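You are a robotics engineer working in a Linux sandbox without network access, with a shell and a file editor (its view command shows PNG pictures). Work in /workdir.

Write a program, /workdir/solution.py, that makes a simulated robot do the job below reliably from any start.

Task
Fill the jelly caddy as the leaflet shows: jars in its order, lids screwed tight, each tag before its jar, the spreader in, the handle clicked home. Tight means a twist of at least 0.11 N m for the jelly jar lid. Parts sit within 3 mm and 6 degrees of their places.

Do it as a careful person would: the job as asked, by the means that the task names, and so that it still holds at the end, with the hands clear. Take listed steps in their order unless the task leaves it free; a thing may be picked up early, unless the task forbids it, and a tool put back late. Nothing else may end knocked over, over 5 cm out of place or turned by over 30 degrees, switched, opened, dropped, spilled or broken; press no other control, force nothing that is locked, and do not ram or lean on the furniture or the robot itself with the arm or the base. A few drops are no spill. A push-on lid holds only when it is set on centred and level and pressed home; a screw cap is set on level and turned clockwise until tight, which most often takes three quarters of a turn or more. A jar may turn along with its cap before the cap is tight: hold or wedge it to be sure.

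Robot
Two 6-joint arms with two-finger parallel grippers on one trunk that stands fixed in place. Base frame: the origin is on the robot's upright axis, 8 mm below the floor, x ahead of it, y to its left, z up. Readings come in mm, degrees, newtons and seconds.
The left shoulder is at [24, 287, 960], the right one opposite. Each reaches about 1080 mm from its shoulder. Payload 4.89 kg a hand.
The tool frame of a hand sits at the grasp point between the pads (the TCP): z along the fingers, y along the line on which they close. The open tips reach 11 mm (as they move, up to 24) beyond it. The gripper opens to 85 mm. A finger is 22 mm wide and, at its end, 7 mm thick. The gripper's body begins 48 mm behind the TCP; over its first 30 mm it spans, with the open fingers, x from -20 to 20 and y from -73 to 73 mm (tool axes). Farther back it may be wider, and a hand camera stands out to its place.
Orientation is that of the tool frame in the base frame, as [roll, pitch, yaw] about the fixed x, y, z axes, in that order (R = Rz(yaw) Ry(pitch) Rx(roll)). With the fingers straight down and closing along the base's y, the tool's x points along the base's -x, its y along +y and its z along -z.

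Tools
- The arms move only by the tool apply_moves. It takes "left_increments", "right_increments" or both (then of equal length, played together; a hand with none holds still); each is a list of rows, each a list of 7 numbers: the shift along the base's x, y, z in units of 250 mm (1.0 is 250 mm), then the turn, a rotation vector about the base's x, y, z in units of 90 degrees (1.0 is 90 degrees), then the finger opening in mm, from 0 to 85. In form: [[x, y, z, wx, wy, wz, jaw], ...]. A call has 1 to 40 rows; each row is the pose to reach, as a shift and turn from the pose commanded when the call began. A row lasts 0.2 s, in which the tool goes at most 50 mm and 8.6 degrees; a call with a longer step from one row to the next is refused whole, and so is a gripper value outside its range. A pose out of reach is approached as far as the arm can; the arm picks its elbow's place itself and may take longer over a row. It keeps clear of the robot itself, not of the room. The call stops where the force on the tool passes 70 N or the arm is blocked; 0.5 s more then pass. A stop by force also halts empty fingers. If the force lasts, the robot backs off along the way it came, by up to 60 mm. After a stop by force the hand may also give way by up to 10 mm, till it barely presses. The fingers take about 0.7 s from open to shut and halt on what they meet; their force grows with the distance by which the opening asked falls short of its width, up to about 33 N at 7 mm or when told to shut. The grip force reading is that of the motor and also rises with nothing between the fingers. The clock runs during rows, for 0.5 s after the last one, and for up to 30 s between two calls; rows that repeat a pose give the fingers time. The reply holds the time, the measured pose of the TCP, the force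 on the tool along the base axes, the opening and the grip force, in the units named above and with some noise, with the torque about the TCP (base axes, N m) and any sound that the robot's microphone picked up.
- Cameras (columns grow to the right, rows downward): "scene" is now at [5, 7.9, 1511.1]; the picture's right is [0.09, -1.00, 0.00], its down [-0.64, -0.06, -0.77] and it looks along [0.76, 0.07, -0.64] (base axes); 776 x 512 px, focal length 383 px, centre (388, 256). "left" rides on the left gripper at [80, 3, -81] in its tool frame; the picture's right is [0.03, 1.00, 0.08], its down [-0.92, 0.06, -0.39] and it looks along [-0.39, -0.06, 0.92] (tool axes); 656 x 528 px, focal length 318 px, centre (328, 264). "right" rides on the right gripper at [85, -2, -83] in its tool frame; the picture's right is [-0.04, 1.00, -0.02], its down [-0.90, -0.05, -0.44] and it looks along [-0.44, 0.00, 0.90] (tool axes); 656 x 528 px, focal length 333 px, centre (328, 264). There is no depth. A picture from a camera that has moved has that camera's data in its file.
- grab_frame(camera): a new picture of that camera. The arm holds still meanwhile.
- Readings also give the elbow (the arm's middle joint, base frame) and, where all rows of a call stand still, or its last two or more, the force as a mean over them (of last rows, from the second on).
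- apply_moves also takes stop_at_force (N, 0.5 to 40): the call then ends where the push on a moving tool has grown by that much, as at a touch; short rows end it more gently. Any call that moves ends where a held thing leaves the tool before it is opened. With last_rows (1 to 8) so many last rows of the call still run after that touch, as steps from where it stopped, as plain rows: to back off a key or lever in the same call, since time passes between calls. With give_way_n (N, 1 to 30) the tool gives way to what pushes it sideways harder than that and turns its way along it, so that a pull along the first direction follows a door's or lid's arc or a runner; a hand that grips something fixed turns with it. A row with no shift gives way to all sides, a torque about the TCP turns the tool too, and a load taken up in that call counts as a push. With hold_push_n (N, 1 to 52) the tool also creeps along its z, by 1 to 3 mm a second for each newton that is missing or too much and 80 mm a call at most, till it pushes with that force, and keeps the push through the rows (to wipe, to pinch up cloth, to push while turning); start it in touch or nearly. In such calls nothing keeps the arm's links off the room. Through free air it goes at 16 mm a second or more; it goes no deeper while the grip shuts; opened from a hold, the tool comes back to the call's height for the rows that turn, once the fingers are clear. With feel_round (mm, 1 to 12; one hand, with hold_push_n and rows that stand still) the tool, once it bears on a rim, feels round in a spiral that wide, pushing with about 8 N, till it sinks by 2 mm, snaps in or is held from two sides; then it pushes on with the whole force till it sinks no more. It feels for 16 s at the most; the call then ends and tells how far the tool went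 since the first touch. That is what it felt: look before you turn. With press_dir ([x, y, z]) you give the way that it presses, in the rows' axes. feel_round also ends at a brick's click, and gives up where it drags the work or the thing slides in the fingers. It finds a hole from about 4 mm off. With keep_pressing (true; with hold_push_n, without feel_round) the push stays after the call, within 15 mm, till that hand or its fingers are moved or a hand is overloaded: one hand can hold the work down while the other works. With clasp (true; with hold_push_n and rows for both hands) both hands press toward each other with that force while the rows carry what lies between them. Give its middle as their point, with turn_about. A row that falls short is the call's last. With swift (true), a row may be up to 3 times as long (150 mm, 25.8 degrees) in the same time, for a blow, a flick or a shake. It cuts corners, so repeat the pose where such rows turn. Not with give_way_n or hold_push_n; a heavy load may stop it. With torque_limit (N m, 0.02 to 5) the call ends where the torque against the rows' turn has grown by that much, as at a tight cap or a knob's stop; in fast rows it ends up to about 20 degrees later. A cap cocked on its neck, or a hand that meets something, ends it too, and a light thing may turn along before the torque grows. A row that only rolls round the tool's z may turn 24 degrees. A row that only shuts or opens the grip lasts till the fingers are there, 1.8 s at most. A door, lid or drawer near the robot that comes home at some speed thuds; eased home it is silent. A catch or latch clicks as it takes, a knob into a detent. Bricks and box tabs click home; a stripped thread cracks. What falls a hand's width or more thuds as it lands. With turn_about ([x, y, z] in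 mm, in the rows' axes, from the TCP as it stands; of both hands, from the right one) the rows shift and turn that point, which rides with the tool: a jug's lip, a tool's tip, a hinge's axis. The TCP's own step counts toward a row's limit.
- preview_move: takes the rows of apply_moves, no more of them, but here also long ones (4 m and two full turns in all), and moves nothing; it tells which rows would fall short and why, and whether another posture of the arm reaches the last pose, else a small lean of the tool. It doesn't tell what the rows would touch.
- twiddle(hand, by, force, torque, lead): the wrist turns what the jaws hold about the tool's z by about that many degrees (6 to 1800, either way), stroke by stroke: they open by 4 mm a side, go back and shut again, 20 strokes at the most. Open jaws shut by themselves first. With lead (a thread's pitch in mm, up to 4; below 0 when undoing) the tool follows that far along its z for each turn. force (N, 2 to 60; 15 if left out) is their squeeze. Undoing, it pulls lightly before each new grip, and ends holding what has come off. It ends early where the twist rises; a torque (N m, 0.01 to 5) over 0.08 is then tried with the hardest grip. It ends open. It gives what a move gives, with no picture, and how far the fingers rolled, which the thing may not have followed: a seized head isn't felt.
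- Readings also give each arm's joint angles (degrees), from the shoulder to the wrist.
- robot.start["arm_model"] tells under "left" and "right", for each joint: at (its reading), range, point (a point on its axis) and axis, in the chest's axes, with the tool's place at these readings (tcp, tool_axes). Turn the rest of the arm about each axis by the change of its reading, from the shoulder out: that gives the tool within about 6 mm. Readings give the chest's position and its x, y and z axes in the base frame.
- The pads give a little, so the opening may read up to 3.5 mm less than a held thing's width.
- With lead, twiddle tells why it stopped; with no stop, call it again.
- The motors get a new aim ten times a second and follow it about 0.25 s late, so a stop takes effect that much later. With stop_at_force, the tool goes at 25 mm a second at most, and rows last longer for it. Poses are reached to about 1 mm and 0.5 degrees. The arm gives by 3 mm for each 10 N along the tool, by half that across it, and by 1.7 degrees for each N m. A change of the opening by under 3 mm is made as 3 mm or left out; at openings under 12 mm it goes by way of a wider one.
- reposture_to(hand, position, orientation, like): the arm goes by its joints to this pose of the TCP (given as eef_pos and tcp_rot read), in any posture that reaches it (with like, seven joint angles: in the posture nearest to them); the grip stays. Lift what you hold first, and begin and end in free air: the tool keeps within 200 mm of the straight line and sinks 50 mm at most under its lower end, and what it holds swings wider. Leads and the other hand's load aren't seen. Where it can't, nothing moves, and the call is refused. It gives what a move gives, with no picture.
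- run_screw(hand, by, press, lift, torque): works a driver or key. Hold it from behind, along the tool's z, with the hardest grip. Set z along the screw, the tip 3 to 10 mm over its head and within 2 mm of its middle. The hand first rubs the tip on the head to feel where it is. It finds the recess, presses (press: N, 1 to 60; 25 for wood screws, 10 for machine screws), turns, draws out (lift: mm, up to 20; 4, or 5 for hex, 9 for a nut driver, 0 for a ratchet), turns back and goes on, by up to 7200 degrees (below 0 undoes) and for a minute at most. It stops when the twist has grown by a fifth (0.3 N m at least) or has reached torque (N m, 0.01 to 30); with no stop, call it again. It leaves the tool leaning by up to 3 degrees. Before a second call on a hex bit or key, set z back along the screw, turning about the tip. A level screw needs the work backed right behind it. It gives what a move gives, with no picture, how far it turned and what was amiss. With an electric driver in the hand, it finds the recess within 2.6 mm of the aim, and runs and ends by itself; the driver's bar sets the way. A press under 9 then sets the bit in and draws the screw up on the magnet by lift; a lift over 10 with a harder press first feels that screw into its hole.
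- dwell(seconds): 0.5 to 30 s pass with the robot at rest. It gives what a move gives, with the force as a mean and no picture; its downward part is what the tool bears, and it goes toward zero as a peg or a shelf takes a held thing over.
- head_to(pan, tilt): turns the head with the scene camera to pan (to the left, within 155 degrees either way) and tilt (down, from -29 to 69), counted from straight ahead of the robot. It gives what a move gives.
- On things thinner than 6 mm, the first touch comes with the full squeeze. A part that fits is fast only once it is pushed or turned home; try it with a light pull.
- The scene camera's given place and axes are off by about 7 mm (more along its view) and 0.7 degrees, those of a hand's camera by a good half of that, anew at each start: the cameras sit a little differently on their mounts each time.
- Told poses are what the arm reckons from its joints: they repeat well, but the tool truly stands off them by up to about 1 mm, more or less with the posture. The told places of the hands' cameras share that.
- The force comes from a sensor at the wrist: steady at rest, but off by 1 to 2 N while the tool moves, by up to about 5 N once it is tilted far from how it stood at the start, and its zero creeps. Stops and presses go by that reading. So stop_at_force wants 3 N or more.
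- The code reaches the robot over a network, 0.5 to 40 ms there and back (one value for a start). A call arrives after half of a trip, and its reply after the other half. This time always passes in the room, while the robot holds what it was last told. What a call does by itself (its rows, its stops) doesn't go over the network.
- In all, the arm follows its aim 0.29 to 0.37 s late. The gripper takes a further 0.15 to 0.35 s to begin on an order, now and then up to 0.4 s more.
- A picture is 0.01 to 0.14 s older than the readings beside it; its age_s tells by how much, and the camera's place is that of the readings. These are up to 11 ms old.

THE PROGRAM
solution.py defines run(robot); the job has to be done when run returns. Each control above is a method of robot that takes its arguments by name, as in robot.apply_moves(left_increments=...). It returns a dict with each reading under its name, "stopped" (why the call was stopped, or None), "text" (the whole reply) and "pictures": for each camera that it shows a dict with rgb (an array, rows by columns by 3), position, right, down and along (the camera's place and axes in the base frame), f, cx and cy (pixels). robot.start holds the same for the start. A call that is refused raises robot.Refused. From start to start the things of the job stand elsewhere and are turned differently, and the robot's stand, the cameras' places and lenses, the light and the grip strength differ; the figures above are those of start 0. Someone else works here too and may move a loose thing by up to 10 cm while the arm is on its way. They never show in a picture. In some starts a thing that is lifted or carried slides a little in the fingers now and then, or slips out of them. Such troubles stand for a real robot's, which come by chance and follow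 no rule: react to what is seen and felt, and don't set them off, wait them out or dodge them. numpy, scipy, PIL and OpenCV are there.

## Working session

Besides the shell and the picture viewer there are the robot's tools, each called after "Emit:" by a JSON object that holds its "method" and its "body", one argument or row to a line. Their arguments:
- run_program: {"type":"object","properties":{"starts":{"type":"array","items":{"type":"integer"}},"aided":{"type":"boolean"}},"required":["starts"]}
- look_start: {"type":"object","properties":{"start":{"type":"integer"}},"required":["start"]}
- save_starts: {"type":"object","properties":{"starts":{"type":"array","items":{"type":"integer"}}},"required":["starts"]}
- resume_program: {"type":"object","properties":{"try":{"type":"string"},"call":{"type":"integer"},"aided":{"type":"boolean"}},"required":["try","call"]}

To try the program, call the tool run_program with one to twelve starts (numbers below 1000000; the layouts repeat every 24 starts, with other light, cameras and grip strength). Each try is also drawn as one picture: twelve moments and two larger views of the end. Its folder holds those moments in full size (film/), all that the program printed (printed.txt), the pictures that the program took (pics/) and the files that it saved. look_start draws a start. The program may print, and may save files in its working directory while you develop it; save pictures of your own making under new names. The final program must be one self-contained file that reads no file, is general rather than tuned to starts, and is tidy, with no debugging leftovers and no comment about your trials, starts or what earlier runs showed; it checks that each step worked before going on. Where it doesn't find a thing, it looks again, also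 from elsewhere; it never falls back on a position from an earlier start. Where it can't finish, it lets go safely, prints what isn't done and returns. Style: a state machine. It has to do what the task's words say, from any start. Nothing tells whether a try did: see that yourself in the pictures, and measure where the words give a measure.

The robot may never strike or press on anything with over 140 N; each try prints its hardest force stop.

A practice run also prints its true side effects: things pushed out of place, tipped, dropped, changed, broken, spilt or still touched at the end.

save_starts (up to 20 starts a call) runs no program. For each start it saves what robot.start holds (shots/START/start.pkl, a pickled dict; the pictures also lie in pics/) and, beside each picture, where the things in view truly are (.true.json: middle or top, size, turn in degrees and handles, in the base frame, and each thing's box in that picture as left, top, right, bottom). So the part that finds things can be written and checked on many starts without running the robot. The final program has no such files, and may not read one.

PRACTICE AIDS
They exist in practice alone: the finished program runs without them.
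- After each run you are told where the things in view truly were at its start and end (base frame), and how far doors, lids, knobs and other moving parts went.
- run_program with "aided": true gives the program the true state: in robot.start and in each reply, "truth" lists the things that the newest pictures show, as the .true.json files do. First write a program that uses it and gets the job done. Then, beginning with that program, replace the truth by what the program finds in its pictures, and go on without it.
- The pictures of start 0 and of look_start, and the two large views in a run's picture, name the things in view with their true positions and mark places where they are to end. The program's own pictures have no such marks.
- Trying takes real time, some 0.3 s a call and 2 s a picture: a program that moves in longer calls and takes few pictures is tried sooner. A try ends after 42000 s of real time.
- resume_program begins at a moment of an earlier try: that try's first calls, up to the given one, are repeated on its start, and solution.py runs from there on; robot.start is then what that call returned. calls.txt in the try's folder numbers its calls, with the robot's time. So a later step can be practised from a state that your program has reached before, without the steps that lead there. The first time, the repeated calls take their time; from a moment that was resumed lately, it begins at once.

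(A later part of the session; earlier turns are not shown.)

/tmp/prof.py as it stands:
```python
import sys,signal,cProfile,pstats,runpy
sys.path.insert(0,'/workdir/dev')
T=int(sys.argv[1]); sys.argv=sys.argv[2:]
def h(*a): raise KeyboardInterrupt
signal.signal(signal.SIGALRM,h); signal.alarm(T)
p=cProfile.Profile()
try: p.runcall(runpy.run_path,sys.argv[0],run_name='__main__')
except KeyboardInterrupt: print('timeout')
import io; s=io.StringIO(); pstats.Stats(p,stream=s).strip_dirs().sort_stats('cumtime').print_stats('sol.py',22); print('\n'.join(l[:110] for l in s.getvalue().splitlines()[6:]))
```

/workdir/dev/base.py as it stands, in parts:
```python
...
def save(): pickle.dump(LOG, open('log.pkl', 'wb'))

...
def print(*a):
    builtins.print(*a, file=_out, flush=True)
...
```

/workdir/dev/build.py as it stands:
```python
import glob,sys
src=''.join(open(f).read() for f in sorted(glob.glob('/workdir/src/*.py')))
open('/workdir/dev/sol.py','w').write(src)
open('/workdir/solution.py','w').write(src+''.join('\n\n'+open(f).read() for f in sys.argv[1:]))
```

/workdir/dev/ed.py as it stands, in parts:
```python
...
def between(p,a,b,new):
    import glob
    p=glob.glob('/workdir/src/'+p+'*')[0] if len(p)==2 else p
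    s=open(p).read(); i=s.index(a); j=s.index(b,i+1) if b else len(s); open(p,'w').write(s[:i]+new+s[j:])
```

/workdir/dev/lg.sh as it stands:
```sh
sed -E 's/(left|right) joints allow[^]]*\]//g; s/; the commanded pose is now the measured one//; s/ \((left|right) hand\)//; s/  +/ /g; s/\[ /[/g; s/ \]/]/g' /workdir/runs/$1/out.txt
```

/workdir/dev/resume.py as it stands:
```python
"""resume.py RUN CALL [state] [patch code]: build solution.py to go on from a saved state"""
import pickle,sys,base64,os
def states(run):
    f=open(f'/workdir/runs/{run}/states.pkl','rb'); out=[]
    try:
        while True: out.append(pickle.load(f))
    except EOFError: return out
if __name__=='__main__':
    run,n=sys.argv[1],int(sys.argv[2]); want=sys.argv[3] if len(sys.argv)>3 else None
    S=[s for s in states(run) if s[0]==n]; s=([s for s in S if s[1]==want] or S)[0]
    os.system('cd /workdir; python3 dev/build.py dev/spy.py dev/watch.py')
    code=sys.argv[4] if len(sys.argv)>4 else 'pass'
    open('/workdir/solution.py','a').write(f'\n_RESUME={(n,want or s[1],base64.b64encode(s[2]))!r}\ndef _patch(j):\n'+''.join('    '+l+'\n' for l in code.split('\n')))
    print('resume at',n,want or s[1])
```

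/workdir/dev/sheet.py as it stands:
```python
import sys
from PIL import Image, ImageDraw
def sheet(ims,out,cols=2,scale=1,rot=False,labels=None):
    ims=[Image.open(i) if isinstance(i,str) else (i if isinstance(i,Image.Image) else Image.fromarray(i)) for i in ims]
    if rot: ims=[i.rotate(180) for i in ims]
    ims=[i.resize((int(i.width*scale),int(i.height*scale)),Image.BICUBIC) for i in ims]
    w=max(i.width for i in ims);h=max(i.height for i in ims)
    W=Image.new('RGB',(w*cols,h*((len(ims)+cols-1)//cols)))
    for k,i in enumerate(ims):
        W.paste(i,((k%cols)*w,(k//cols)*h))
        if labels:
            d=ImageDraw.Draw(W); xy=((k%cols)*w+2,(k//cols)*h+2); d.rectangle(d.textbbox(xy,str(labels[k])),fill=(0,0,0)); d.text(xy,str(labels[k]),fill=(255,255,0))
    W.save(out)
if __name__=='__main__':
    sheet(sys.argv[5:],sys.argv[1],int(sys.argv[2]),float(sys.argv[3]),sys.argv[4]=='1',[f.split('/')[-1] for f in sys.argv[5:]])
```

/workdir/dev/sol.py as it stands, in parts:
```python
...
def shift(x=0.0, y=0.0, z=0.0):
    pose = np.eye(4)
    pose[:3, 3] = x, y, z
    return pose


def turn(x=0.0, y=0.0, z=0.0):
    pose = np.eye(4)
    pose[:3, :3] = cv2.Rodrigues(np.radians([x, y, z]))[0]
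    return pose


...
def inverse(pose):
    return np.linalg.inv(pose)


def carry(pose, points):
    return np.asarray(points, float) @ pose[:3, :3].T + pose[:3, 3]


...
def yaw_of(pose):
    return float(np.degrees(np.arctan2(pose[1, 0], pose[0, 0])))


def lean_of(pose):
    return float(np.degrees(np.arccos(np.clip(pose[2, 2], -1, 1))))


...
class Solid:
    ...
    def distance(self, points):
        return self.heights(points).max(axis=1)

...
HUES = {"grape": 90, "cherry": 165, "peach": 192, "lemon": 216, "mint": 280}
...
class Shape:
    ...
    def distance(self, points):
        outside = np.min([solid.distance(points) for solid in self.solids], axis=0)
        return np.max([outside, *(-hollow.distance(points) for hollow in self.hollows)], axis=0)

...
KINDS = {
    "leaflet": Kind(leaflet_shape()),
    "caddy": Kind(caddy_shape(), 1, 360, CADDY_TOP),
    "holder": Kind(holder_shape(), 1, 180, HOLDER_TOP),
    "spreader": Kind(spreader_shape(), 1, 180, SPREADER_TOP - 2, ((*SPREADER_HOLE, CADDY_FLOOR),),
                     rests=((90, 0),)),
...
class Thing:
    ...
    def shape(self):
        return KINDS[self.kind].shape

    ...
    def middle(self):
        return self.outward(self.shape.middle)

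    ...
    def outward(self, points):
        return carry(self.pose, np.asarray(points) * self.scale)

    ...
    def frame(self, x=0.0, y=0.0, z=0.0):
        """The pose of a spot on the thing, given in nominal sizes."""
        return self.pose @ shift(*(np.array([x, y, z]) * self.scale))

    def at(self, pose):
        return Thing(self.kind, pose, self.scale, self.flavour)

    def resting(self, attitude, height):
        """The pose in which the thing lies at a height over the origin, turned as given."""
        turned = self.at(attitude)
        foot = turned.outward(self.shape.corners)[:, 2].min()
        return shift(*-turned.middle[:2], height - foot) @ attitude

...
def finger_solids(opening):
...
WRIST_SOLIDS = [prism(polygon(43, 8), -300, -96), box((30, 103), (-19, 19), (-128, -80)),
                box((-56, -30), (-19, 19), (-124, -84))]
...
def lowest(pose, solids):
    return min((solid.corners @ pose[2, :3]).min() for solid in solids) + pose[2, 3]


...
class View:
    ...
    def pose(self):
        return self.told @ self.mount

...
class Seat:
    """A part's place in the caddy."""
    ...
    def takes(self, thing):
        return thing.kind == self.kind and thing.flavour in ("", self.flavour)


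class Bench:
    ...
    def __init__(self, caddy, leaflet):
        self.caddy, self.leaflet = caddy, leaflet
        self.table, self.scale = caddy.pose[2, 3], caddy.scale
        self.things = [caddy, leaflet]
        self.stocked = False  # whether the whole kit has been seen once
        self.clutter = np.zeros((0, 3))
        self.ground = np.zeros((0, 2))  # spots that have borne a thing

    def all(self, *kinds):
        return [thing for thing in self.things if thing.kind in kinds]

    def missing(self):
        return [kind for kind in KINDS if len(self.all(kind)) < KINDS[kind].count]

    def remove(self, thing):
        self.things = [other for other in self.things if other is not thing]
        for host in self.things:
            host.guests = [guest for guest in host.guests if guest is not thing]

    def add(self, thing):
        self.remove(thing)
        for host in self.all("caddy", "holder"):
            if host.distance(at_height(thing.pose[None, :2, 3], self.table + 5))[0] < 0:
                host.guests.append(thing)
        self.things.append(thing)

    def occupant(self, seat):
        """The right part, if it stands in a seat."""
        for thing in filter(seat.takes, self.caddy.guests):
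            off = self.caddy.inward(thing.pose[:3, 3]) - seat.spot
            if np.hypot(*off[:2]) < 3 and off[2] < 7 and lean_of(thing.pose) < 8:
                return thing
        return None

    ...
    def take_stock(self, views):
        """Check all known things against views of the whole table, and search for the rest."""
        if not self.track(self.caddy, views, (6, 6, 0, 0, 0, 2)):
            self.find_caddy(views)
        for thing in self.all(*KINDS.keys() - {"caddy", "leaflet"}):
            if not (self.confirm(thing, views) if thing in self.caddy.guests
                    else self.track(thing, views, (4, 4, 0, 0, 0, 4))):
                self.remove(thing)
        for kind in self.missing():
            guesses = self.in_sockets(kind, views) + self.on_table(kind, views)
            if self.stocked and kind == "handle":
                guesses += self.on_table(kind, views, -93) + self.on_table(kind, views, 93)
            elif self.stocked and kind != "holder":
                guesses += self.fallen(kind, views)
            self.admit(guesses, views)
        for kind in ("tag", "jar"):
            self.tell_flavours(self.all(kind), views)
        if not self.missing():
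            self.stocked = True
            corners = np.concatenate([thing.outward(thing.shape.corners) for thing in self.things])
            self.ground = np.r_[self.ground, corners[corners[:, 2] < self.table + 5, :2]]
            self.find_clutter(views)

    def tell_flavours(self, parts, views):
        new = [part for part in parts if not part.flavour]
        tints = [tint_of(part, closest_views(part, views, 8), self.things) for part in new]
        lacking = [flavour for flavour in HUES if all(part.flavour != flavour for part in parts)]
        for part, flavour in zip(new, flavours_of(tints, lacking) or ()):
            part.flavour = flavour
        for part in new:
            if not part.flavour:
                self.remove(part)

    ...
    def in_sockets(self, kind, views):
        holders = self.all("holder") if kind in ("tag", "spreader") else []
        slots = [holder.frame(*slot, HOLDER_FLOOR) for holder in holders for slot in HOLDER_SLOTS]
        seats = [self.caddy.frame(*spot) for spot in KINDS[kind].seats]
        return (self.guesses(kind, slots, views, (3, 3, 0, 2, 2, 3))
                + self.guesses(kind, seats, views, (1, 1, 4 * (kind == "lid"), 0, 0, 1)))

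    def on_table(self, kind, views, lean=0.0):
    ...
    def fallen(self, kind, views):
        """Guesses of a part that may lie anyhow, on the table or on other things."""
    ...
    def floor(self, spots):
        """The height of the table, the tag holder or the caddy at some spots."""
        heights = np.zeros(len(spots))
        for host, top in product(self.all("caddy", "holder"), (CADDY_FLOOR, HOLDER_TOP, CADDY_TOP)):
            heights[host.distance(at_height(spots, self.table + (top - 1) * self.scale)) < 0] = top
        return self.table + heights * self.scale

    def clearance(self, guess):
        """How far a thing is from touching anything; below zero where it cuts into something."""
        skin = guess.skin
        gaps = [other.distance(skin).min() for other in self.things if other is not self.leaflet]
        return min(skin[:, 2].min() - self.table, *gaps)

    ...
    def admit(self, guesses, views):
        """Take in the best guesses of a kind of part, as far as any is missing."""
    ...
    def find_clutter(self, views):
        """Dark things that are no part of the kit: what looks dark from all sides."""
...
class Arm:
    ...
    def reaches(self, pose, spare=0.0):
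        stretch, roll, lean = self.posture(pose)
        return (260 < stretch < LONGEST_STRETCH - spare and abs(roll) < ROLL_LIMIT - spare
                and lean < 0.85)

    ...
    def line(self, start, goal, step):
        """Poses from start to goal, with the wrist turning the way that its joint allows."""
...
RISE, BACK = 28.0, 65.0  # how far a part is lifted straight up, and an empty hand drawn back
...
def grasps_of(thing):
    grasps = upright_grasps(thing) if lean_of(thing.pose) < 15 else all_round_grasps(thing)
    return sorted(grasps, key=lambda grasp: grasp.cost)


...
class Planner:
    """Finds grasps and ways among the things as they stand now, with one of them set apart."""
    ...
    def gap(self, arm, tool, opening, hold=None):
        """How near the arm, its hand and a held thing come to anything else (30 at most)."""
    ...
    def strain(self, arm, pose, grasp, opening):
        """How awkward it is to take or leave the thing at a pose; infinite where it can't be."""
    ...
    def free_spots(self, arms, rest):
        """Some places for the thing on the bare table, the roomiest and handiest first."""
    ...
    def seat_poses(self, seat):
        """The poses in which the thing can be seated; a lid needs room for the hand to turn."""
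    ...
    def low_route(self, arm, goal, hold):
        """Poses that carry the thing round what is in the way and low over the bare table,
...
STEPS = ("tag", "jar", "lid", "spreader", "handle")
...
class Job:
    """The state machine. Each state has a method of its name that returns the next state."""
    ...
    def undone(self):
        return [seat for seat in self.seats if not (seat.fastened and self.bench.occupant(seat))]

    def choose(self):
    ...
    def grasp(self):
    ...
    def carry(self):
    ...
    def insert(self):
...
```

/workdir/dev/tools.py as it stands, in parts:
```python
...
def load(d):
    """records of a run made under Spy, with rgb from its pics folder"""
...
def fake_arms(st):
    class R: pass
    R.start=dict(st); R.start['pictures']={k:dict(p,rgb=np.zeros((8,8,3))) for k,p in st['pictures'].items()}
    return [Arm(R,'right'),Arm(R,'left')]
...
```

```bash
cd /workdir && cat /tmp/t17.txt; for s in 29 30 33 49 51 55; do echo "--- $s"; bash dev/lg.sh 014_start$s | grep -E "TROUBLE|END|stopover|offers [1-9]"; done
```

```text
Traceback (most recent call last):
  File "/workdir/dev/t17.py", line 2, in <module>
    from tools import *
  File "/workdir/dev/tools.py", line 3, in <module>
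    from sol import *
  File "/workdir/dev/sol.py", line 11, in <module>
    import cv2
ModuleNotFoundError: No module named 'cv2'
--- 29
!! TROUBLE approach 175 Trouble('the cherry jar is no longer where it was')
 => in the lid offers 3 turned 289
== 495 the handle [930. -50. 796.] right tilt 20 w17 cost 4.7 -> stopover [668. 94. 730.] 11s
== 510 the lid [1018. -132. 736.] right tilt 30 w42 cost 5.6 -> stopover [703. -221. 730.] 20s
END 662 troubles 1 cpu 315
--- 30
 => in the cherry jar offers 1 turned 0
 => in the peach jar offers 2 turned 0
 => in the grape jar offers 1 turned 0
 => in the lid offers 1 turned 311
== 502 the handle [810. -46. 784.] right tilt 0 w18 cost 3.3 -> stopover [669. -257. 716.] 21s
END 659 troubles 0 cpu 297
--- 33
 => in the peach tag offers 5 turned 0
 => in the cherry tag offers 5 turned 0
 => in the lemon tag offers 1 turned 0
 => in the cherry jar offers 2 turned 0
END 724 troubles 0 cpu 279
--- 49
== 442 the handle [924. 16. 785.] left tilt 20 w18 cost 4.4 -> stopover [801. 266. 719.] 9s
== 457 the lid [981. -125. 725.] right tilt 20 w42 cost 4.4 -> stopover [696. -259. 719.] 19s
END 615 troubles 0 cpu 265
--- 51
 => in the grape jar offers 1 turned 0
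== 384 the lid [975. 36. 725.] left tilt 30 w40 cost 5.4 -> stopover [729. 151. 720.] 28s
== 435 the lid [1007. -147. 725.] right tilt 20 w40 cost 6.1 -> stopover [729. 151. 720.] 26s
END 590 troubles 0 cpu 285
--- 55
 => in the lemon tag offers 1 turned 0
 => in the peach jar offers 1 turned 0
!! TROUBLE carry 263 Trouble('the left arm did not arrive: stopped in row 10: the held thing left the tool')
== 346 the grape jar [1105. 187. 752.] left tilt 50 w38 cost 12.8 -> stopover [703. 1. 721.] 14s
== 520 the lid [972. -573. 727.] right tilt 10 w43 cost 4.3 -> stopover [668. -209. 721.] 35s
END 676 troubles 1 cpu 311
```

View /workdir/v/b.png

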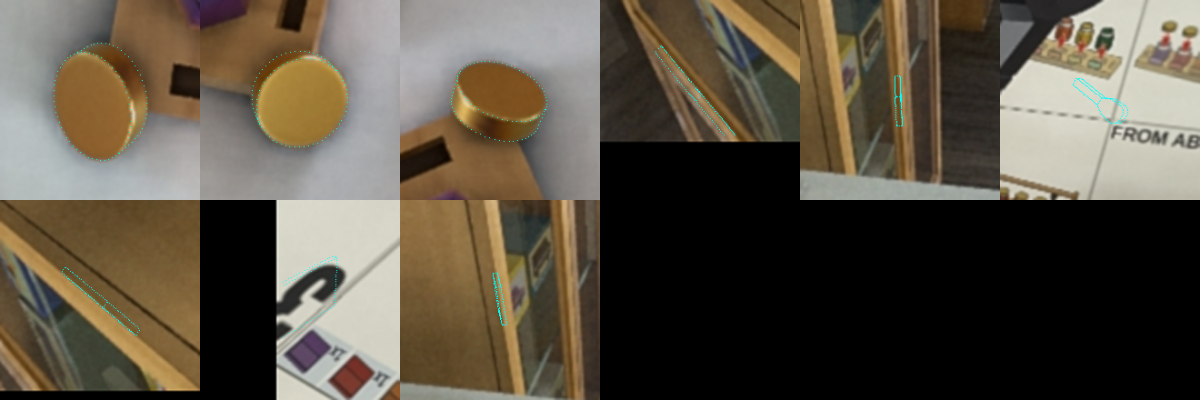

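```bash
cd /workdir && (OMP_NUM_THREADS=1 O=v/b.png nohup python3 -u dev/t17.py 013_start52:620 013_start54:75 013_start57:403 013_start48:1228 > /tmp/t17.txt 2>&1 &); bash dev/lg.sh 014_start33 | awk '/^== .*peach tag/{f=1} f{print} /=> in the peach tag/{exit}' | cut -c1-170 | sed -n '14,75p'
```

```text
 78 r [625.4 -181.8 801.1] r-50 w4.8 F [-0.2 -1.4 -1.] T [0.22 -0.05 -0.02] 
 ALIGN @78 t=245
 fit the caddy n=1 0.91 [0.14 -0.17 0.75 0. -0. 0.]
 80 l [444.5 -79.2 872.1] r-8 w85.3 F [1. 2.3 -0.4] T [-0.17 0.02 -0.31] 
 82 l [430.1 700.2 1080.3] r54 w85.3 F [-0.4 -0.7 -0.1] T [0.13 -0.05 -0.04] 
 fit the caddy n=1 0.89 [0.11 -0.07 -1.09 -0. 0. -0.17]
 fit the peach tag n=2 0.85 [0.54 -0.49 1.04 0.02 0.36 -0.09]
 INSERT @82 t=258
 83 r [626.5 -181.8 795.] r-50 w4.8 F [-0.5 -0.6 -1.] T [0.08 -0.07 0.01] 
 84 r [625.8 -181.5 791.1] r-50 w4.8 F [0.5 -1.3 -0.8] T [0.18 0.07 -0.02] 
 85 r [626.2 -181.6 789.1] r-49 w4.8 F [-0.7 -0.9 -1.] T [0.13 -0.08 0.] 
 86 r [626.3 -181.5 786.1] r-49 w4.8 F [-0.1 0.4 -0.2] T [-0.04 0.02 0.] stopped in row 7: the force on the tool changed by as much as was asked; the commanded pose now l
 87 r [625.9 -181.7 797.] r-50 w4.8 F [0.1 -1. -1.6] T [0.11 0.04 -0.04] 
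 ALIGN @87 t=265
 fit the caddy n=1 0.91 [-0.13 0.24 0.69 0. 0. 0.01]
 89 l [444.9 -78.9 872.2] r-8 w85.3 F [0.8 3. -0.5] T [-0.23 -0.02 -0.39] 
 91 l [429.9 700.1 1080.] r54 w85.3 F [-0.6 -0.4 -0.6] T [0.07 -0.11 -0.04] 
 fit the caddy n=1 0.88 [0.22 -0.25 -1. -0. 0. -0.21]
 fit the peach tag n=2 0.85 [-0.3 0.41 0.08 0.05 -0.39 0.01]
 INSERT @91 t=278
 92 r [625.9 -181.6 795.3] r-50 w4.8 F [0.4 -0.6 -0.7] T [0.08 0.07 0.] 
 93 r [626. -181.7 791.9] r-50 w4.8 F [0.4 -1. -1.4] T [0.15 0.03 0.01] 
 94 r [625.9 -181.6 789.9] r-50 w4.8 F [-0.4 -1.2 -0.5] T [0.18 -0.06 -0.01] 
 95 r [626.1 -181.9 785.5] r-50 w4.8 F [-0.1 -0.3 -0.4] T [0.05 0.04 -0.01] stopped in row 8: the force on the tool changed by as much as was asked; the commanded pose no
 96 r [625.7 -182.2 798.3] r-50 w4.8 F [-0.2 -0.6 -0.8] T [0.08 -0.03 -0.02] 
 ALIGN @96 t=286
 fit the caddy n=1 0.91 [0.08 -0.12 0.48 0. 0. 0.]
 98 l [444.9 -78.8 871.7] r-8 w85.3 F [0.7 2.8 0.1] T [-0.16 0.04 -0.34] 
 100 l [430.2 700.3 1079.9] r54 w85.3 F [-0.3 -0.4 -0.4] T [0.08 -0.04 -0.03] 
 fit the caddy n=1 0.88 [-0.03 -0.14 -0.89 -0. 0. -0.22]
 fit the peach tag n=2 0.86 [0.24 -0.1 -0.37 0.02 -0.02 -0.01]
 INSERT @100 t=299
 101 r [626.8 -181. 795.] r-50 w4.8 F [0. -1. -0.7] T [0.14 -0.02 -0.01] 
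 102 r [627.1 -181.2 793.1] r-50 w4.8 F [0.8 -1.5 -0.4] T [0.2 0.11 0.] 
 103 r [626. -182. 790.3] r-50 w4.8 F [0.2 -1.4 -0.8] T [0.2 0.03 0.01] 
 104 r [626.5 -181.9 785.8] r-50 w4.8 F [-0.2 -0.2 -0.4] T [0.01 -0.01 0.01] stopped in row 9: the force on the tool changed by as much as was asked; the commanded pose n
 105 r [626.3 -181. 798.6] r-50 w4.8 F [0.1 -0.6 -1.5] T [0.1 0.03 -0.01] 
 ALIGN @105 t=307
 fit the caddy n=1 0.91 [-0.04 -0.03 0.76 0. -0. -0.]
 107 l [444.8 -78.4 871.7] r-8 w85.3 F [1. 3.3 -0.6] T [-0.22 0. -0.42] 
 109 l [429.7 699.4 1080.] r54 w85.3 F [-0.2 -0.6 -0.2] T [0.09 -0.02 -0.03] 
 fit the caddy n=1 0.89 [-0.14 -0.13 -0.98 -0. 0. -0.19]
 fit the peach tag n=2 0.84 [0.26 -0.08 0.29 0.02 -0.15 -0.04]
 INSERT @109 t=320
 110 r [626.3 -181.1 796.3] r-50 w4.8 F [0.3 -1. -0.8] T [0.15 0.02 -0.01] 
 111 r [626.2 -181.1 793.1] r-50 w4.8 F [0.2 -0.8 -0.7] T [0.13 0.03 0.] 
 112 r [626.3 -180.1 791.3] r-50 w4.8 F [0.5 -0.5 -0.9] T [0.06 0.07 0.] 
 113 r [625.6 -179.9 787.1] r-50 w4.8 F [0.4 -0.4 -0.2] T [0.06 0.03 -0.01] stopped in row 8: the force on the tool changed by as much as was asked; the commanded pose no
 114 r [625.5 -180.2 798.9] r-50 w4.8 F [0.1 -0.1 -0.9] T [0. 0. -0.02] 
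 ALIGN @114 t=328
 fit the caddy n=1 0.90 [-0.03 -0.01 0.8 0. -0. -0.01]
 116 l [445. -79.2 872.2] r-8 w85.3 F [1.4 3.1 -0.5] T [-0.22 0.03 -0.4] 
 118 l [429.9 699.8 1080.1] r54 w85.3 F [0. 0.1 -0.7] T [-0.01 -0.02 -0.02] 
 fit the caddy n=1 0.88 [-0.11 -0.21 -1.13 -0. 0. -0.24]
 fit the peach tag n=2 0.84 [0. -0.24 -0.05 -0.11 -0.31 -0.08]
 INSERT @118 t=341
 119 r [625.4 -181.3 797.6] r-50 w4.8 F [0.4 -0.2 -0.8] T [0.06 0.06 0.] 
 120 r [625.2 -181.8 793.8] r-50 w4.8 F [-0.1 -0.5 -0.1] T [0.04 -0.01 -0.02] 
 121 r [625.3 -181.8 791.5] r-50 w4.8 F [0.1 -0.4 0.8] T [0.04 0.02 -0.01] 
 122 r [625.5 -181.6 785.9] r-50 w4.8 F [0.2 -0.7 -0.2] T [-0.01 0.06 0.] stopped in row 10: the force on the tool changed by as much as was asked; the commanded pose now
 123 r [625.6 -181.5 800.] r-50 w4.8 F [-0.3 -0.8 -0.5] T [0.11 -0.03 -0.02] 
 ALIGN @123 t=349
```

```bash
cd /workdir && bash dev/lg.sh 014_start30 | awk '/^== .*peach jar/{f=1} f{print} /=> in the peach jar/{exit}' | cut -c1-150 | sed -n '1,50p'
```

```text
== 223 the peach jar [783. 281. 748.] left tilt 10 w46 cost 2.6 -> the peach jar [703. 5. 725.] 13s
 OVERLOOK @223 t=636
 224 l [710.4 145.7 1011.8] r-13 w54.1 F [0.2 0.2 0.6] T [-0.04 0.03 -0.02] 
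 APPROACH @225 t=652
 226 l [796.8 281.1 835.5] r-3 w59.2 F [0.2 -0.2 1.6] T [0.03 -0.01 0.02] 
 fit the peach jar n=1 0.76 [-0.24 -0.02 0. 0. -0. -0.27]
 GRASP @227 t=654
 228 l [785.9 281. 776.4] r-3 w59.2 F [-0.4 -0.4 0.6] T [0.07 -0.09 0.01] 
 229 l [785.1 280.9 772.2] r-3 w59.2 F [0.3 -0.3 0.8] T [0.04 -0.01 0.01] 
 230 l [785.1 281. 772.2] r-3 w46.1 F [0.2 0.1 1.5] T [0.02 0.01 0.01] 
 CARRY @230 t=662
 231 l [785.4 280.9 799.9] r-3 w45.6 F [-0.1 -0.2 -1.1] T [0.04 -0.03 0.] 
 232 l [704.5 2. 808.6] r37 w45.6 F [-0.9 -0.6 -0.4] T [0.06 -0.13 0.] 
 ALIGN @232 t=671
 fit the caddy n=1 0.87 [-0.32 0.33 1.21 0. -0. 0.02]
 234 r [527.9 -99.8 877.5] r-8 w85.2 F [-0.4 -2.4 -1.6] T [0.15 -0.2 0.21] 
 236 r [429.7 -699.8 1079.8] r-54 w85.2 F [-0.3 0.6 0.3] T [-0.1 -0.05 0.02] 
 fit the caddy n=1 0.82 [0.07 0.05 -2.23 -0. -0. 0.03]
 fit the peach jar n=2 0.72 [-0.71 -0.19 1.72 0.29 -0.36 0.09]
 INSERT @236 t=682
 237 l [705.5 2.3 800.9] r37 w45.6 F [0.2 -0.2 -0.5] T [0. 0.01 0.03] 
 238 l [704.4 1.2 798.1] r37 w45.6 F [-0.1 -0.3 -1.] T [0.05 -0.05 0.03] 
 239 l [705.4 1.4 795.1] r37 w45.6 F [0.1 0. -1.1] T [-0.01 -0.02 0.03] 
 240 l [705.1 1.7 791.3] r37 w45.6 F [-0.5 0.3 0.2] T [0.02 0. 0.04] stopped in row 8: the force on the tool changed by as much as was asked; the comm
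 241 l [705.2 2. 803.8] r37 w45.6 F [-0.8 -0.1 -1.9] T [0.03 -0.12 -0.01] 
 ALIGN @241 t=690
 fit the caddy n=1 0.87 [0.07 -0.06 0.85 0. -0. -0.01]
 243 r [527.5 -99.7 877.2] r-7 w85.2 F [-0.8 -2.6 -0.1] T [0.07 -0.06 0.21] 
 245 r [429.7 -699.7 1080.2] r-54 w85.2 F [0.6 0.5 -0.2] T [-0.09 0.06 -0.01] 
 fit the caddy n=1 0.82 [-0.22 0.06 -1.81 -0. 0. 0.02]
 fit the peach jar n=2 0.72 [0.29 -0.15 -0.32 -0.06 -0.03 -0.01]
 INSERT @245 t=700
 246 l [705. 0.9 802.7] r37 w45.6 F [-0.4 0.2 -1.9] T [0.02 -0.05 0.02] 
 247 l [705.5 2. 799.4] r37 w45.6 F [0.4 -0.5 -1.4] T [0.08 0.04 0.01] 
 248 l [705.2 1.4 796.4] r37 w45.6 F [-0.2 -0.9 -1.1] T [0.13 -0.04 0.02] 
 249 l [705. 1.8 790.7] r37 w45.6 F [-0.6 -0.5 -0.9] T [0.11 -0.09 0.03] stopped in row 9: the force on the tool changed by as much as was asked; the 
 250 l [704.9 1.9 806.2] r37 w45.6 F [0.2 -0.2 -1.1] T [0.03 0.02 -0.01] 
 ALIGN @250 t=708
 fit the caddy n=1 0.88 [0.04 0.08 0.86 0. -0. 0.01]
 252 r [527. -100. 877.8] r-7 w85.2 F [-0.1 -1.2 -0.5] T [-0.01 -0.05 0.12] 
 254 r [430.4 -699.7 1080.5] r-54 w85.2 F [-0.7 0.4 -0.5] T [-0.05 -0.12 0.] 
 fit the caddy n=1 0.82 [-0.12 0.06 -1.66 -0. 0. 0.02]
 fit the peach jar n=2 0.75 [-0.06 0.29 -0.04 0.06 0.01 0.03]
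 INSERT @254 t=719
 255 l [706.2 2. 803.1] r37 w45.6 F [0.2 0. -1.1] T [0. 0.02 0.03] 
 256 l [706. 2.2 800.2] r37 w45.6 F [0. -0.2 -1.1] T [0.03 -0.03 0.01] 
 257 l [705. 2. 797.2] r37 w45.6 F [0.2 -0.4 -1.] T [0.05 0. 0.03] 
 258 l [705.8 2.1 780.3] r37 w45.6 F [-0.6 -0.2 0.9] T [0.02 0.02 0.01] stopped in row 21: the force on the tool changed by as much as was asked; the 
 LET_GO @258 t=728
 259 l [705.8 2.1 780.3] r37 w54.4 F [0. -0.8 0.3] T [0.14 -0.02 0.02] 
```

```bash
cd /workdir && cat runs/01[234]_start*/out.txt | grep "=> in" | sed -E 's/.*the ([a-z]+ )?(tag|jar|lid|spreader|handle) offers ([0-9]+).*/\2 \3/' | sort | uniq -c | awk '{printf "%s%s:%s ",$2,$3,$1}'; echo; sleep 420; cat /tmp/t17.txt
```

```text
handle0:18 handle1:2 jar0:92 jar1:6 jar2:2 jar4:1 lid0:90 lid1:5 lid3:2 spreader0:33 tag0:96 tag1:7 tag14:1 tag2:1 tag5:2 
013_start52 677 29 .
   lid ['0.83@[ 701. -191.  747.] l40 c-5.2', '0.55@[ 702. -191.  735.] l0 c-9.6', '0.42@[767. -74. 801.] l0 c-5.4'] NEW ['[ 701. -191.  747.] l40']
   missing [] 20s
013_start54 77 27 ..............
   spreader ['0.77@[ 589. -422.  769.] l5 c-7.6', '0.68@[1207. -342.  762.] l0 c0.0', '0.64@[1251. -330.  762.] l0 c0.0'] NEW ['[1207. -342.  762.] l0']
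..............
   tag ['0.75@[ 540. -427.  745.] l16 c-7.8', '0.50@[498.  10. 735.] l7 c0.0', '0.43@[651. -62. 734.] l0 c-4.3'] NEW ['[ 540. -427.  745.] l16']
   missing [] 122s
013_start57 405 28 ..............
   jar ['0.56@[722. 233. 742.] l89 c-0.4', '0.43@[730. 225. 742.] l96 c-0.3', '0.36@[ 678. -132.  759.] l95 c-13.9'] NEW ['[723. 232. 742.] l90']
..............
   lid ['0.53@[725. -88. 758.] l34 c-19.5', '0.46@[728. -87. 776.] l159 c-9.9', '0.46@[ 690. -145.  746.] l0 c-20.5'] NEW []
   missing ['lid'] 107s
013_start48 1230 28 ..............
   spreader ['0.78@[ 751. -334.  783.] l5 c-7.3', '0.54@[1126. -494.  825.] l88 c86.8', '0.53@[771. -97. 768.] l88 c0.0'] NEW ['[ 751. -334.  783.] l5']
   missing [] 57s
```

```bash
cd /workdir && grep -l "offers 14" runs/01[234]_start*/out.txt; r=$(grep -l "offers 14" runs/01[234]_start*/out.txt | cut -d/ -f2); bash dev/lg.sh $r | grep -B250 "offers 14" | grep -E "^==|XX|stopped in|fit the .* tag|=> in" | cut -c1-110 | tail -38
```

```text
runs/013_start50/out.txt
 fit the cherry tag n=1 0.87 [-0.1 -1.57 0.02 -0.11 -0.25 -1.14]
 243 r [590.6 23.6 762.6] r-15 w35.2 F [-2.2 0.6 2.4] T [-0.16 -0.11 -0.2] stopped in row 11: the force on the
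 fit the cherry tag n=1 0.63 [0.2 -0.47 0.14 -0.1 0.04 -0.12]
 => in the cherry tag offers 0 turned 0
== 246 the cherry tag [608. 41. 742.] right tilt 30 w5 cost 7.4 -> the cherry tag [757. 185. 729.] 1s
 fit the cherry tag n=1 0.80 [-0. 1.1 0.11 -0.31 -0. 0.]
 fit the cherry tag n=2 0.80 [0.79 -0.24 0.69 -0.34 0.45 0.56]
 263 r [759.4 163.6 785.4] r-72 w4.8 F [-1.5 -0.3 1.6] T [-0.1 -0.21 -0.11] stopped in row 7: the force on the
 fit the cherry tag n=2 0.79 [-0.18 0.53 -0.01 0.39 -0.24 0.19]
 272 r [759. 163.4 784.7] r-72 w4.8 F [-1.1 -0.3 0.5] T [0.01 -0.26 -0.13] stopped in row 7: the force on the 
 fit the cherry tag n=2 0.76 [-0.09 0.25 -0.24 0.27 -0.27 0.21]
 281 r [759.4 164.5 786.] r-72 w4.8 F [-1.7 -0.3 2.3] T [0.08 -0.2 -0.14] stopped in row 7: the force on the t
 fit the cherry tag n=2 0.81 [0.07 -0.26 0.09 0.15 -0.11 0.17]
 290 r [759. 164.8 786.] r-71 w4.8 F [-2.1 0. 1.7] T [0.11 -0.22 -0.14] stopped in row 8: the force on the too
 fit the cherry tag n=2 0.77 [-0.19 -0.13 0.11 0.19 0.49 0.04]
 299 r [759.1 163.7 785.2] r-71 w4.8 F [-1.5 0.1 1.7] T [0.07 -0.29 -0.14] stopped in row 8: the force on the 
 fit the cherry tag n=2 0.81 [-0.33 -0.43 -0.64 -0.44 -0.15 -0.02]
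 308 r [758.3 163.2 784.9] r-71 w4.8 F [-1.6 0.4 2.2] T [-0.06 -0.26 -0.14] stopped in row 9: the force on the
 fit the cherry tag n=2 0.78 [0.5 0.54 0.71 0.26 -0.36 0.05]
 317 r [758.6 162.7 783.6] r-72 w4.8 F [-1.8 0. -0.6] T [-0.03 -0.28 -0.05] stopped in row 7: the force on the
 fit the cherry tag n=2 0.81 [-0.13 -0.4 -0.43 0. 0.4 -0.08]
 326 r [759.9 163.2 786.4] r-71 w4.8 F [-2.3 0. 1.7] T [0.05 -0.25 -0.16] stopped in row 6: the force on the t
 fit the cherry tag n=2 0.78 [0.41 -0.46 0.65 -0.46 0.09 -0.08]
 335 r [760. 164.4 786.6] r-72 w4.8 F [-1.6 -0.2 1.9] T [0. -0.22 -0.15] stopped in row 5: the force on the to
 fit the cherry tag n=2 0.73 [-0.13 0.13 -0.25 -0.41 -0.47 -0.1]
 344 r [759. 165.3 786.2] r-71 w4.8 F [-1.7 -0.2 1.8] T [-0.01 -0.22 -0.14] stopped in row 6: the force on the
 fit the cherry tag n=2 0.78 [-0.03 -0.25 -0.04 -0.34 -0.4 -0.02]
 353 r [757.5 166.2 785.6] r-71 w4.8 F [-1.7 -0.5 1.4] T [0.06 -0.21 -0.14] stopped in row 7: the force on the
 fit the cherry tag n=2 0.77 [-0.15 0.04 -0.28 -0.11 1.08 0.01]
 362 r [757. 165.2 786.2] r-71 w4.8 F [-2.1 -0.1 2.7] T [0.07 -0.23 -0.16] stopped in row 7: the force on the 
 fit the cherry tag n=2 0.78 [-0.02 0.16 0.65 -0.09 -1.04 -0.02]
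 371 r [757.2 163.8 785.3] r-71 w4.8 F [-2.2 -0.7 2.4] T [0.07 -0.25 -0.19] stopped in row 5: the force on the
 fit the cherry tag n=2 0.76 [0.12 -0.07 -0.64 0. 0.87 0.1]
 380 r [756.1 163.2 786.4] r-72 w4.8 F [-2.1 -0.4 2.] T [0.02 -0.26 -0.16] stopped in row 7: the force on the 
 fit the cherry tag n=2 0.77 [0.15 0.18 -0.36 0.02 0.06 0.22]
 389 r [756.4 162.6 772.6] r-71 w4.8 F [-1.3 -0.2 2.1] T [0.03 -0.29 -0.13] stopped in row 21: the force on th
 fit the cherry tag n=1 0.77 [-0.22 -1.21 -0.28 -0.03 0. -0.73]
 => in the cherry tag offers 14 turned 0
```

View /workdir/v/b.png

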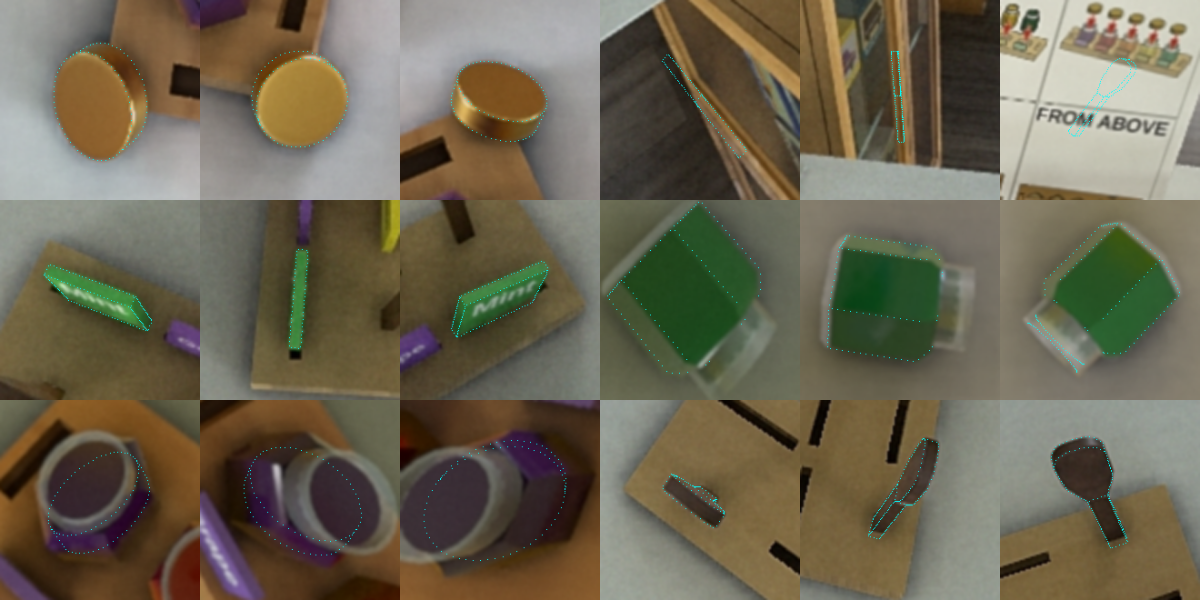

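```bash
cd /workdir && cat > /tmp/e.py <<'E'
import sys; sys.path.insert(0,'dev'); from ed import *
between('45','''        for kind in self.missing():
            guesses = self.in_sockets''','''    def tell_flavours''','''        for kind in self.missing():
            guesses = self.in_sockets(kind, views)
            if (0, 0) in KINDS[kind].rests:
                guesses += self.on_table(kind, views)
            if self.stocked and kind == "handle":
                guesses += self.on_table(kind, views, -93) + self.on_table(kind, views, 93)
            elif self.stocked and kind != "holder":
                guesses += self.fallen(kind, views)
            self.admit(guesses, views)
        for kind in ("tag", "jar"):
            self.tell_flavours(self.all(kind), views)
        corners = np.concatenate([thing.outward(thing.shape.corners) for thing in self.things])
        self.ground = np.r_[self.ground, corners[corners[:, 2] < self.table + 5, :2]]
        self.find_clutter(views)
        self.stocked = True

''')
sub('45','# whether the whole kit has been seen once','# whether the table has been looked over before')
E
python3 /tmp/e.py && python3 dev/build.py && cd dev && cat > t19.py <<'E'
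"""synthetic falls along the low routes: does the planner get the part to its seat?"""
from tools import *
import time
rng=np.random.default_rng(int(sys.argv[1])); kinds=sys.argv[2].split(','); N=int(sys.argv[3])
files=sorted(glob.glob('/workdir/cache/m*.pkl')); done=0
while done<N:
    f=rng.choice(files); B,m=pickle.load(open(f,'rb')); t=m.thing
    if t.kind!=kinds[done%len(kinds)]: continue
    st,R=load('008_start'+f.split('/m')[-1].split('_')[0]); a=m.arm
    a.aim=shift(z=RISE)@t.pose@m.grasp.pose; a.opening=m.grasp.width; a.jaw=0; H=inverse(m.grasp.pose)
    W=Planner(B,t).low_route(a,shift(z=RISE)@m.goal@m.grasp.pose,H) or [a.aim]
    B.remove(t)
    for _ in range(200):
        p=t.at(W[0 if rng.random()<.4 else rng.integers(len(W))]@H).middle[:2]+rng.normal(0,dict(spreader=30,handle=40).get(t.kind,14),2)
        att=turn(z=rng.uniform(0,360) if t.kind!='handle' else yaw_of(m.goal)+rng.normal(0,8))@dict(tag=turn(x=90),spreader=turn(x=90),jar=turn(y=90),lid=turn(x=180),handle=turn(x=93*rng.choice([-1,1])))[t.kind]
        g=t.at(shift(*p)@t.resting(att,B.table)); h=B.floor(g.middle[None,:2])[0]; g.pose=shift(z=h-B.table)@g.pose
        if B.clearance(g)>-.5 and B.leaflet.distance(g.skin).min()>0: break
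    else: continue
    t.pose=g.pose; B.add(t); done+=1
    J=Job.__new__(Job); J.arms=fake_arms(st); J.bench=B; J.checked=True; J.doubt=None; J.moves=0; J.caddy=B.caddy; order=list(HUES); J.troubles=0
    [setattr(a,'robot',None) for a in J.arms]
    J.seats=[Seat(kind, spot, order[k] if KINDS[kind].count > 1 else "",True) for kind in STEPS for k, spot in enumerate(KINDS[kind].seats)]
    for s in J.undone():
        o=[o for o in B.things if s.takes(o) and o is not t and not any(o is B.occupant(q) for q in J.seats)]
        if s.kind==t.kind and o and not (m.seat and m.seat.spot==s.spot): o[0].pose=B.caddy.frame(*s.spot); B.add(o[0])
    name=f'{sys.argv[1]}_{done}'; pickle.dump(J,open(f'/workdir/cache/fall{name}.pkl','wb')); out=[]; t0=time.time(); start=f'{name} {f[-10:-4]} {t} {t.middle.round()} h{h-B.table:.0f} gap{min(o.distance(t.skin+[0,0,2]).min() for o in B.things if o is not t):.0f}'
    while not any(t is B.occupant(s) for s in J.seats) and J.moves<7:
        try: J.choose()
        except Trouble: out.append('FAIL'); break
        m=J.move; out.append(f"{m.thing.kind[0]}{m.arm.side[0].upper()} w{m.grasp.width:.0f} {180-lean_of(m.thing.pose@m.grasp.pose):.0f}>{180-lean_of(m.goal@m.grasp.pose):.0f}{'' if m.seat else '*l%.0f'%lean_of(m.goal)}:{m.cost:.0f}")
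        m.thing.pose=m.goal; B.add(m.thing)
    print(start,'|',', '.join(out),f'{time.time()-t0:.0f}s')
E
(OMP_NUM_THREADS=1 timeout 570 python3 -u t19.py 1 spreader 10 > /tmp/a.txt 2>&1 & OMP_NUM_THREADS=1 timeout 570 python3 -u t19.py 2 tag,lid,jar 12 > /tmp/b.txt 2>&1; wait; cat /tmp/a.txt /tmp/b.txt)
```

```text
1_1 m11_18 the spreader [ 851. -378.  727.] h0 gap64 | sR w22 15>15*l90:163, sL w22 0>0*l90:181, sL w22 0>0*l90:201, FAIL 135s
1_2 /m7_18 the spreader [ 891. -557.  724.] h0 gap56 | sR w23 0>0*l90:15, sR w23 60>30:12 7s
1_3 /m7_18 the spreader [ 827. -487.  724.] h0 gap4 | sR w10 0>0*l90:15, sR w23 60>30:12 9s
1_4 m24_17 the spreader [ 829. -356.  736.] h0 gap46 | sR w22 0>0*l90:158, sL w22 0>0*l90:181, sR w22 0>0*l90:201, FAIL 202s
1_5 /m7_18 the spreader [ 802. -563.  724.] h0 gap-2 | sR w23 0>0*l90:15, sR w23 60>30:11 8s
1_6 m11_18 the spreader [ 756. -422.  743.] h16 gap2 | sR w9 15>15*l90:183, sL w9 0>0*l90:201, FAIL 97s
2_1 m24_05 the mint tag [ 731. -319.  751.] h16 gap2 | tR w34 60>30*l90:21, tR w5 45>45:8 48s
```

```bash
cd /workdir/dev && cat > x.py <<'E'
from tools import *
ims=[]
for name in sys.argv[1:]:
    J=pickle.load(open(f'/workdir/cache/fall{name}.pkl','rb')); B=J.bench; t=B.all('spreader')[0]; seat=J.undone()[0]; P=Planner(B,t)
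    G=[g for g in grasps_of(t) if g.final]; ok=[]
    for g in G:
        T=t.pose@g.pose
        if min(5*(lowest(T,finger_solids(round(g.opening)))-B.table),lowest(T,WRIST_SOLIDS)-B.table-8)<1.5: continue
        for goal,a in product(P.seat_poses(seat),J.arms):
            if lean_of(goal@g.pose)>85 and a.reaches(goal@g.pose,2):
                s=P.strain(a,goal,g,g.release); tool=goal@g.pose
                ok.append(f'w{g.width:.0f} {180-lean_of(T):.0f}>{180-lean_of(tool):.0f} z{g.pose[2,3]:.0f} {a.side[0]} dir{tool[0,2]:.1f} s{s:.0f} g{P.gap(a,tool,g.release):.0f}') if P.gap(a,tool,g.release)>-4 else 0
    print(name,len(G),ok)
    im=np.full((300,600,3),255,np.uint8); px=lambda p:np.array([300-p[1]/2.2,(1150-p[0])/2.2])
    for p in np.r_[P.cloud,B.clutter]: cv2.circle(im,tuple(map(int,px(p))),1,(150,150,150),-1)
    for k,p in enumerate(P.free_spots(J.arms,(90,0))): cv2.line(im,tuple(map(int,px(p[:3,3]))),tuple(map(int,px(carry(p,(0,0,40))))),(255,0,0) if k<30 else (0,200,0))
    cv2.polylines(im,[np.int32([px(p) for p in B.ground[ConvexHull(B.ground).vertices]])],True,(0,0,255)); ims.append(im)
Image.fromarray(np.hstack(ims)).save('/workdir/v/a.png')
E
OMP_NUM_THREADS=1 python3 x.py 1_1 1_4; cat > y.py <<'E'
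from tools import *
J=pickle.load(open(f'/workdir/cache/fall{sys.argv[1]}.pkl','rb')); J.choose(); m=J.move; print(m.thing,m.cost,lean_of(m.goal))
E
OMP_NUM_THREADS=1 timeout 200 python3 -u /tmp/prof.py 100 y.py 2_2
```

```text
1_1 134 ['w22 30>60 z82 r dir0.9 sinf g-2', 'w22 45>45 z88 l dir0.7 sinf g0', 'w22 45>45 z88 r dir0.7 sinf g-3', 'w22 45>45 z88 l dir0.7 sinf g-3', 'w22 60>30 z85 r dir0.5 sinf g-3', 'w22 60>30 z85 l dir0.5 sinf g-3', 'w22 60>30 z94 r dir0.5 sinf g1', 'w22 60>30 z94 l dir0.5 sinf g1']
1_4 134 ['w22 30>60 z81 r dir0.9 sinf g-3', 'w22 30>60 z81 l dir0.9 sinf g-3', 'w22 30>60 z81 l dir0.9 sinf g-3', 'w22 45>45 z87 l dir0.7 sinf g0', 'w22 45>45 z87 r dir0.7 sinf g0', 'w22 45>45 z87 l dir0.7 sinf g0', 'w22 60>30 z84 r dir0.5 sinf g-3', 'w22 60>30 z84 l dir0.5 sinf g-3', 'w22 60>30 z92 r dir0.5 sinf g1', 'w22 60>30 z92 l dir0.5 sinf g1']
timeout
   ncalls  tottime  percall  cumtime  percall filename:lineno(function)
        1    0.000    0.000   98.780   98.780 sol.py:1799(choose)
        1    0.000    0.000   98.779   98.779 sol.py:1816(ways_on)
        1    0.000    0.000   96.791   96.791 sol.py:1490(move_to_stopover)
        3    0.001    0.000   96.791   32.264 sol.py:1475(stopovers)
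    16972    0.975    0.000   83.872    0.005 sol.py:1402(strain)
    30270    0.760    0.000   72.461    0.002 sol.py:1389(gap)
        3    0.000    0.000   65.196   21.732 sol.py:1480(<genexpr>)
       40    0.001    0.000   65.196    1.630 sol.py:1478(<genexpr>)
       41    1.613    0.039   65.176    1.590 sol.py:1424(best_move)
    68113   21.394    0.000   44.778    0.001 sol.py:1338(hand_gap)
     8724    0.050    0.000   28.318    0.003 sol.py:1421(<genexpr>)
    30270    0.892    0.000   11.212    0.000 sol.py:1132(spine)
   817352    0.839    0.000    8.930    0.000 sol.py:1345(<genexpr>)
   783903    2.752    0.000    7.525    0.000 sol.py:64(lean_of)
   701473    0.650    0.000    6.506    0.000 sol.py:104(distance)
   107240    1.575    0.000    6.256    0.000 sol.py:1124(posture)
   137510    2.786    0.000    5.256    0.000 sol.py:1113(wrist)
    57212    0.448    0.000    4.337    0.000 sol.py:1150(drawn_in)
        9    0.000    0.000    4.288    0.476 sol.py:1333(grasps_of)
        5    0.106    0.021    4.191    0.838 sol.py:1315(all_round_grasps)
   261098    1.216    0.000    3.834    0.000 sol.py:56(unit)
   701473    3.206    0.000    3.206    0.000 sol.py:101(heights)
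```

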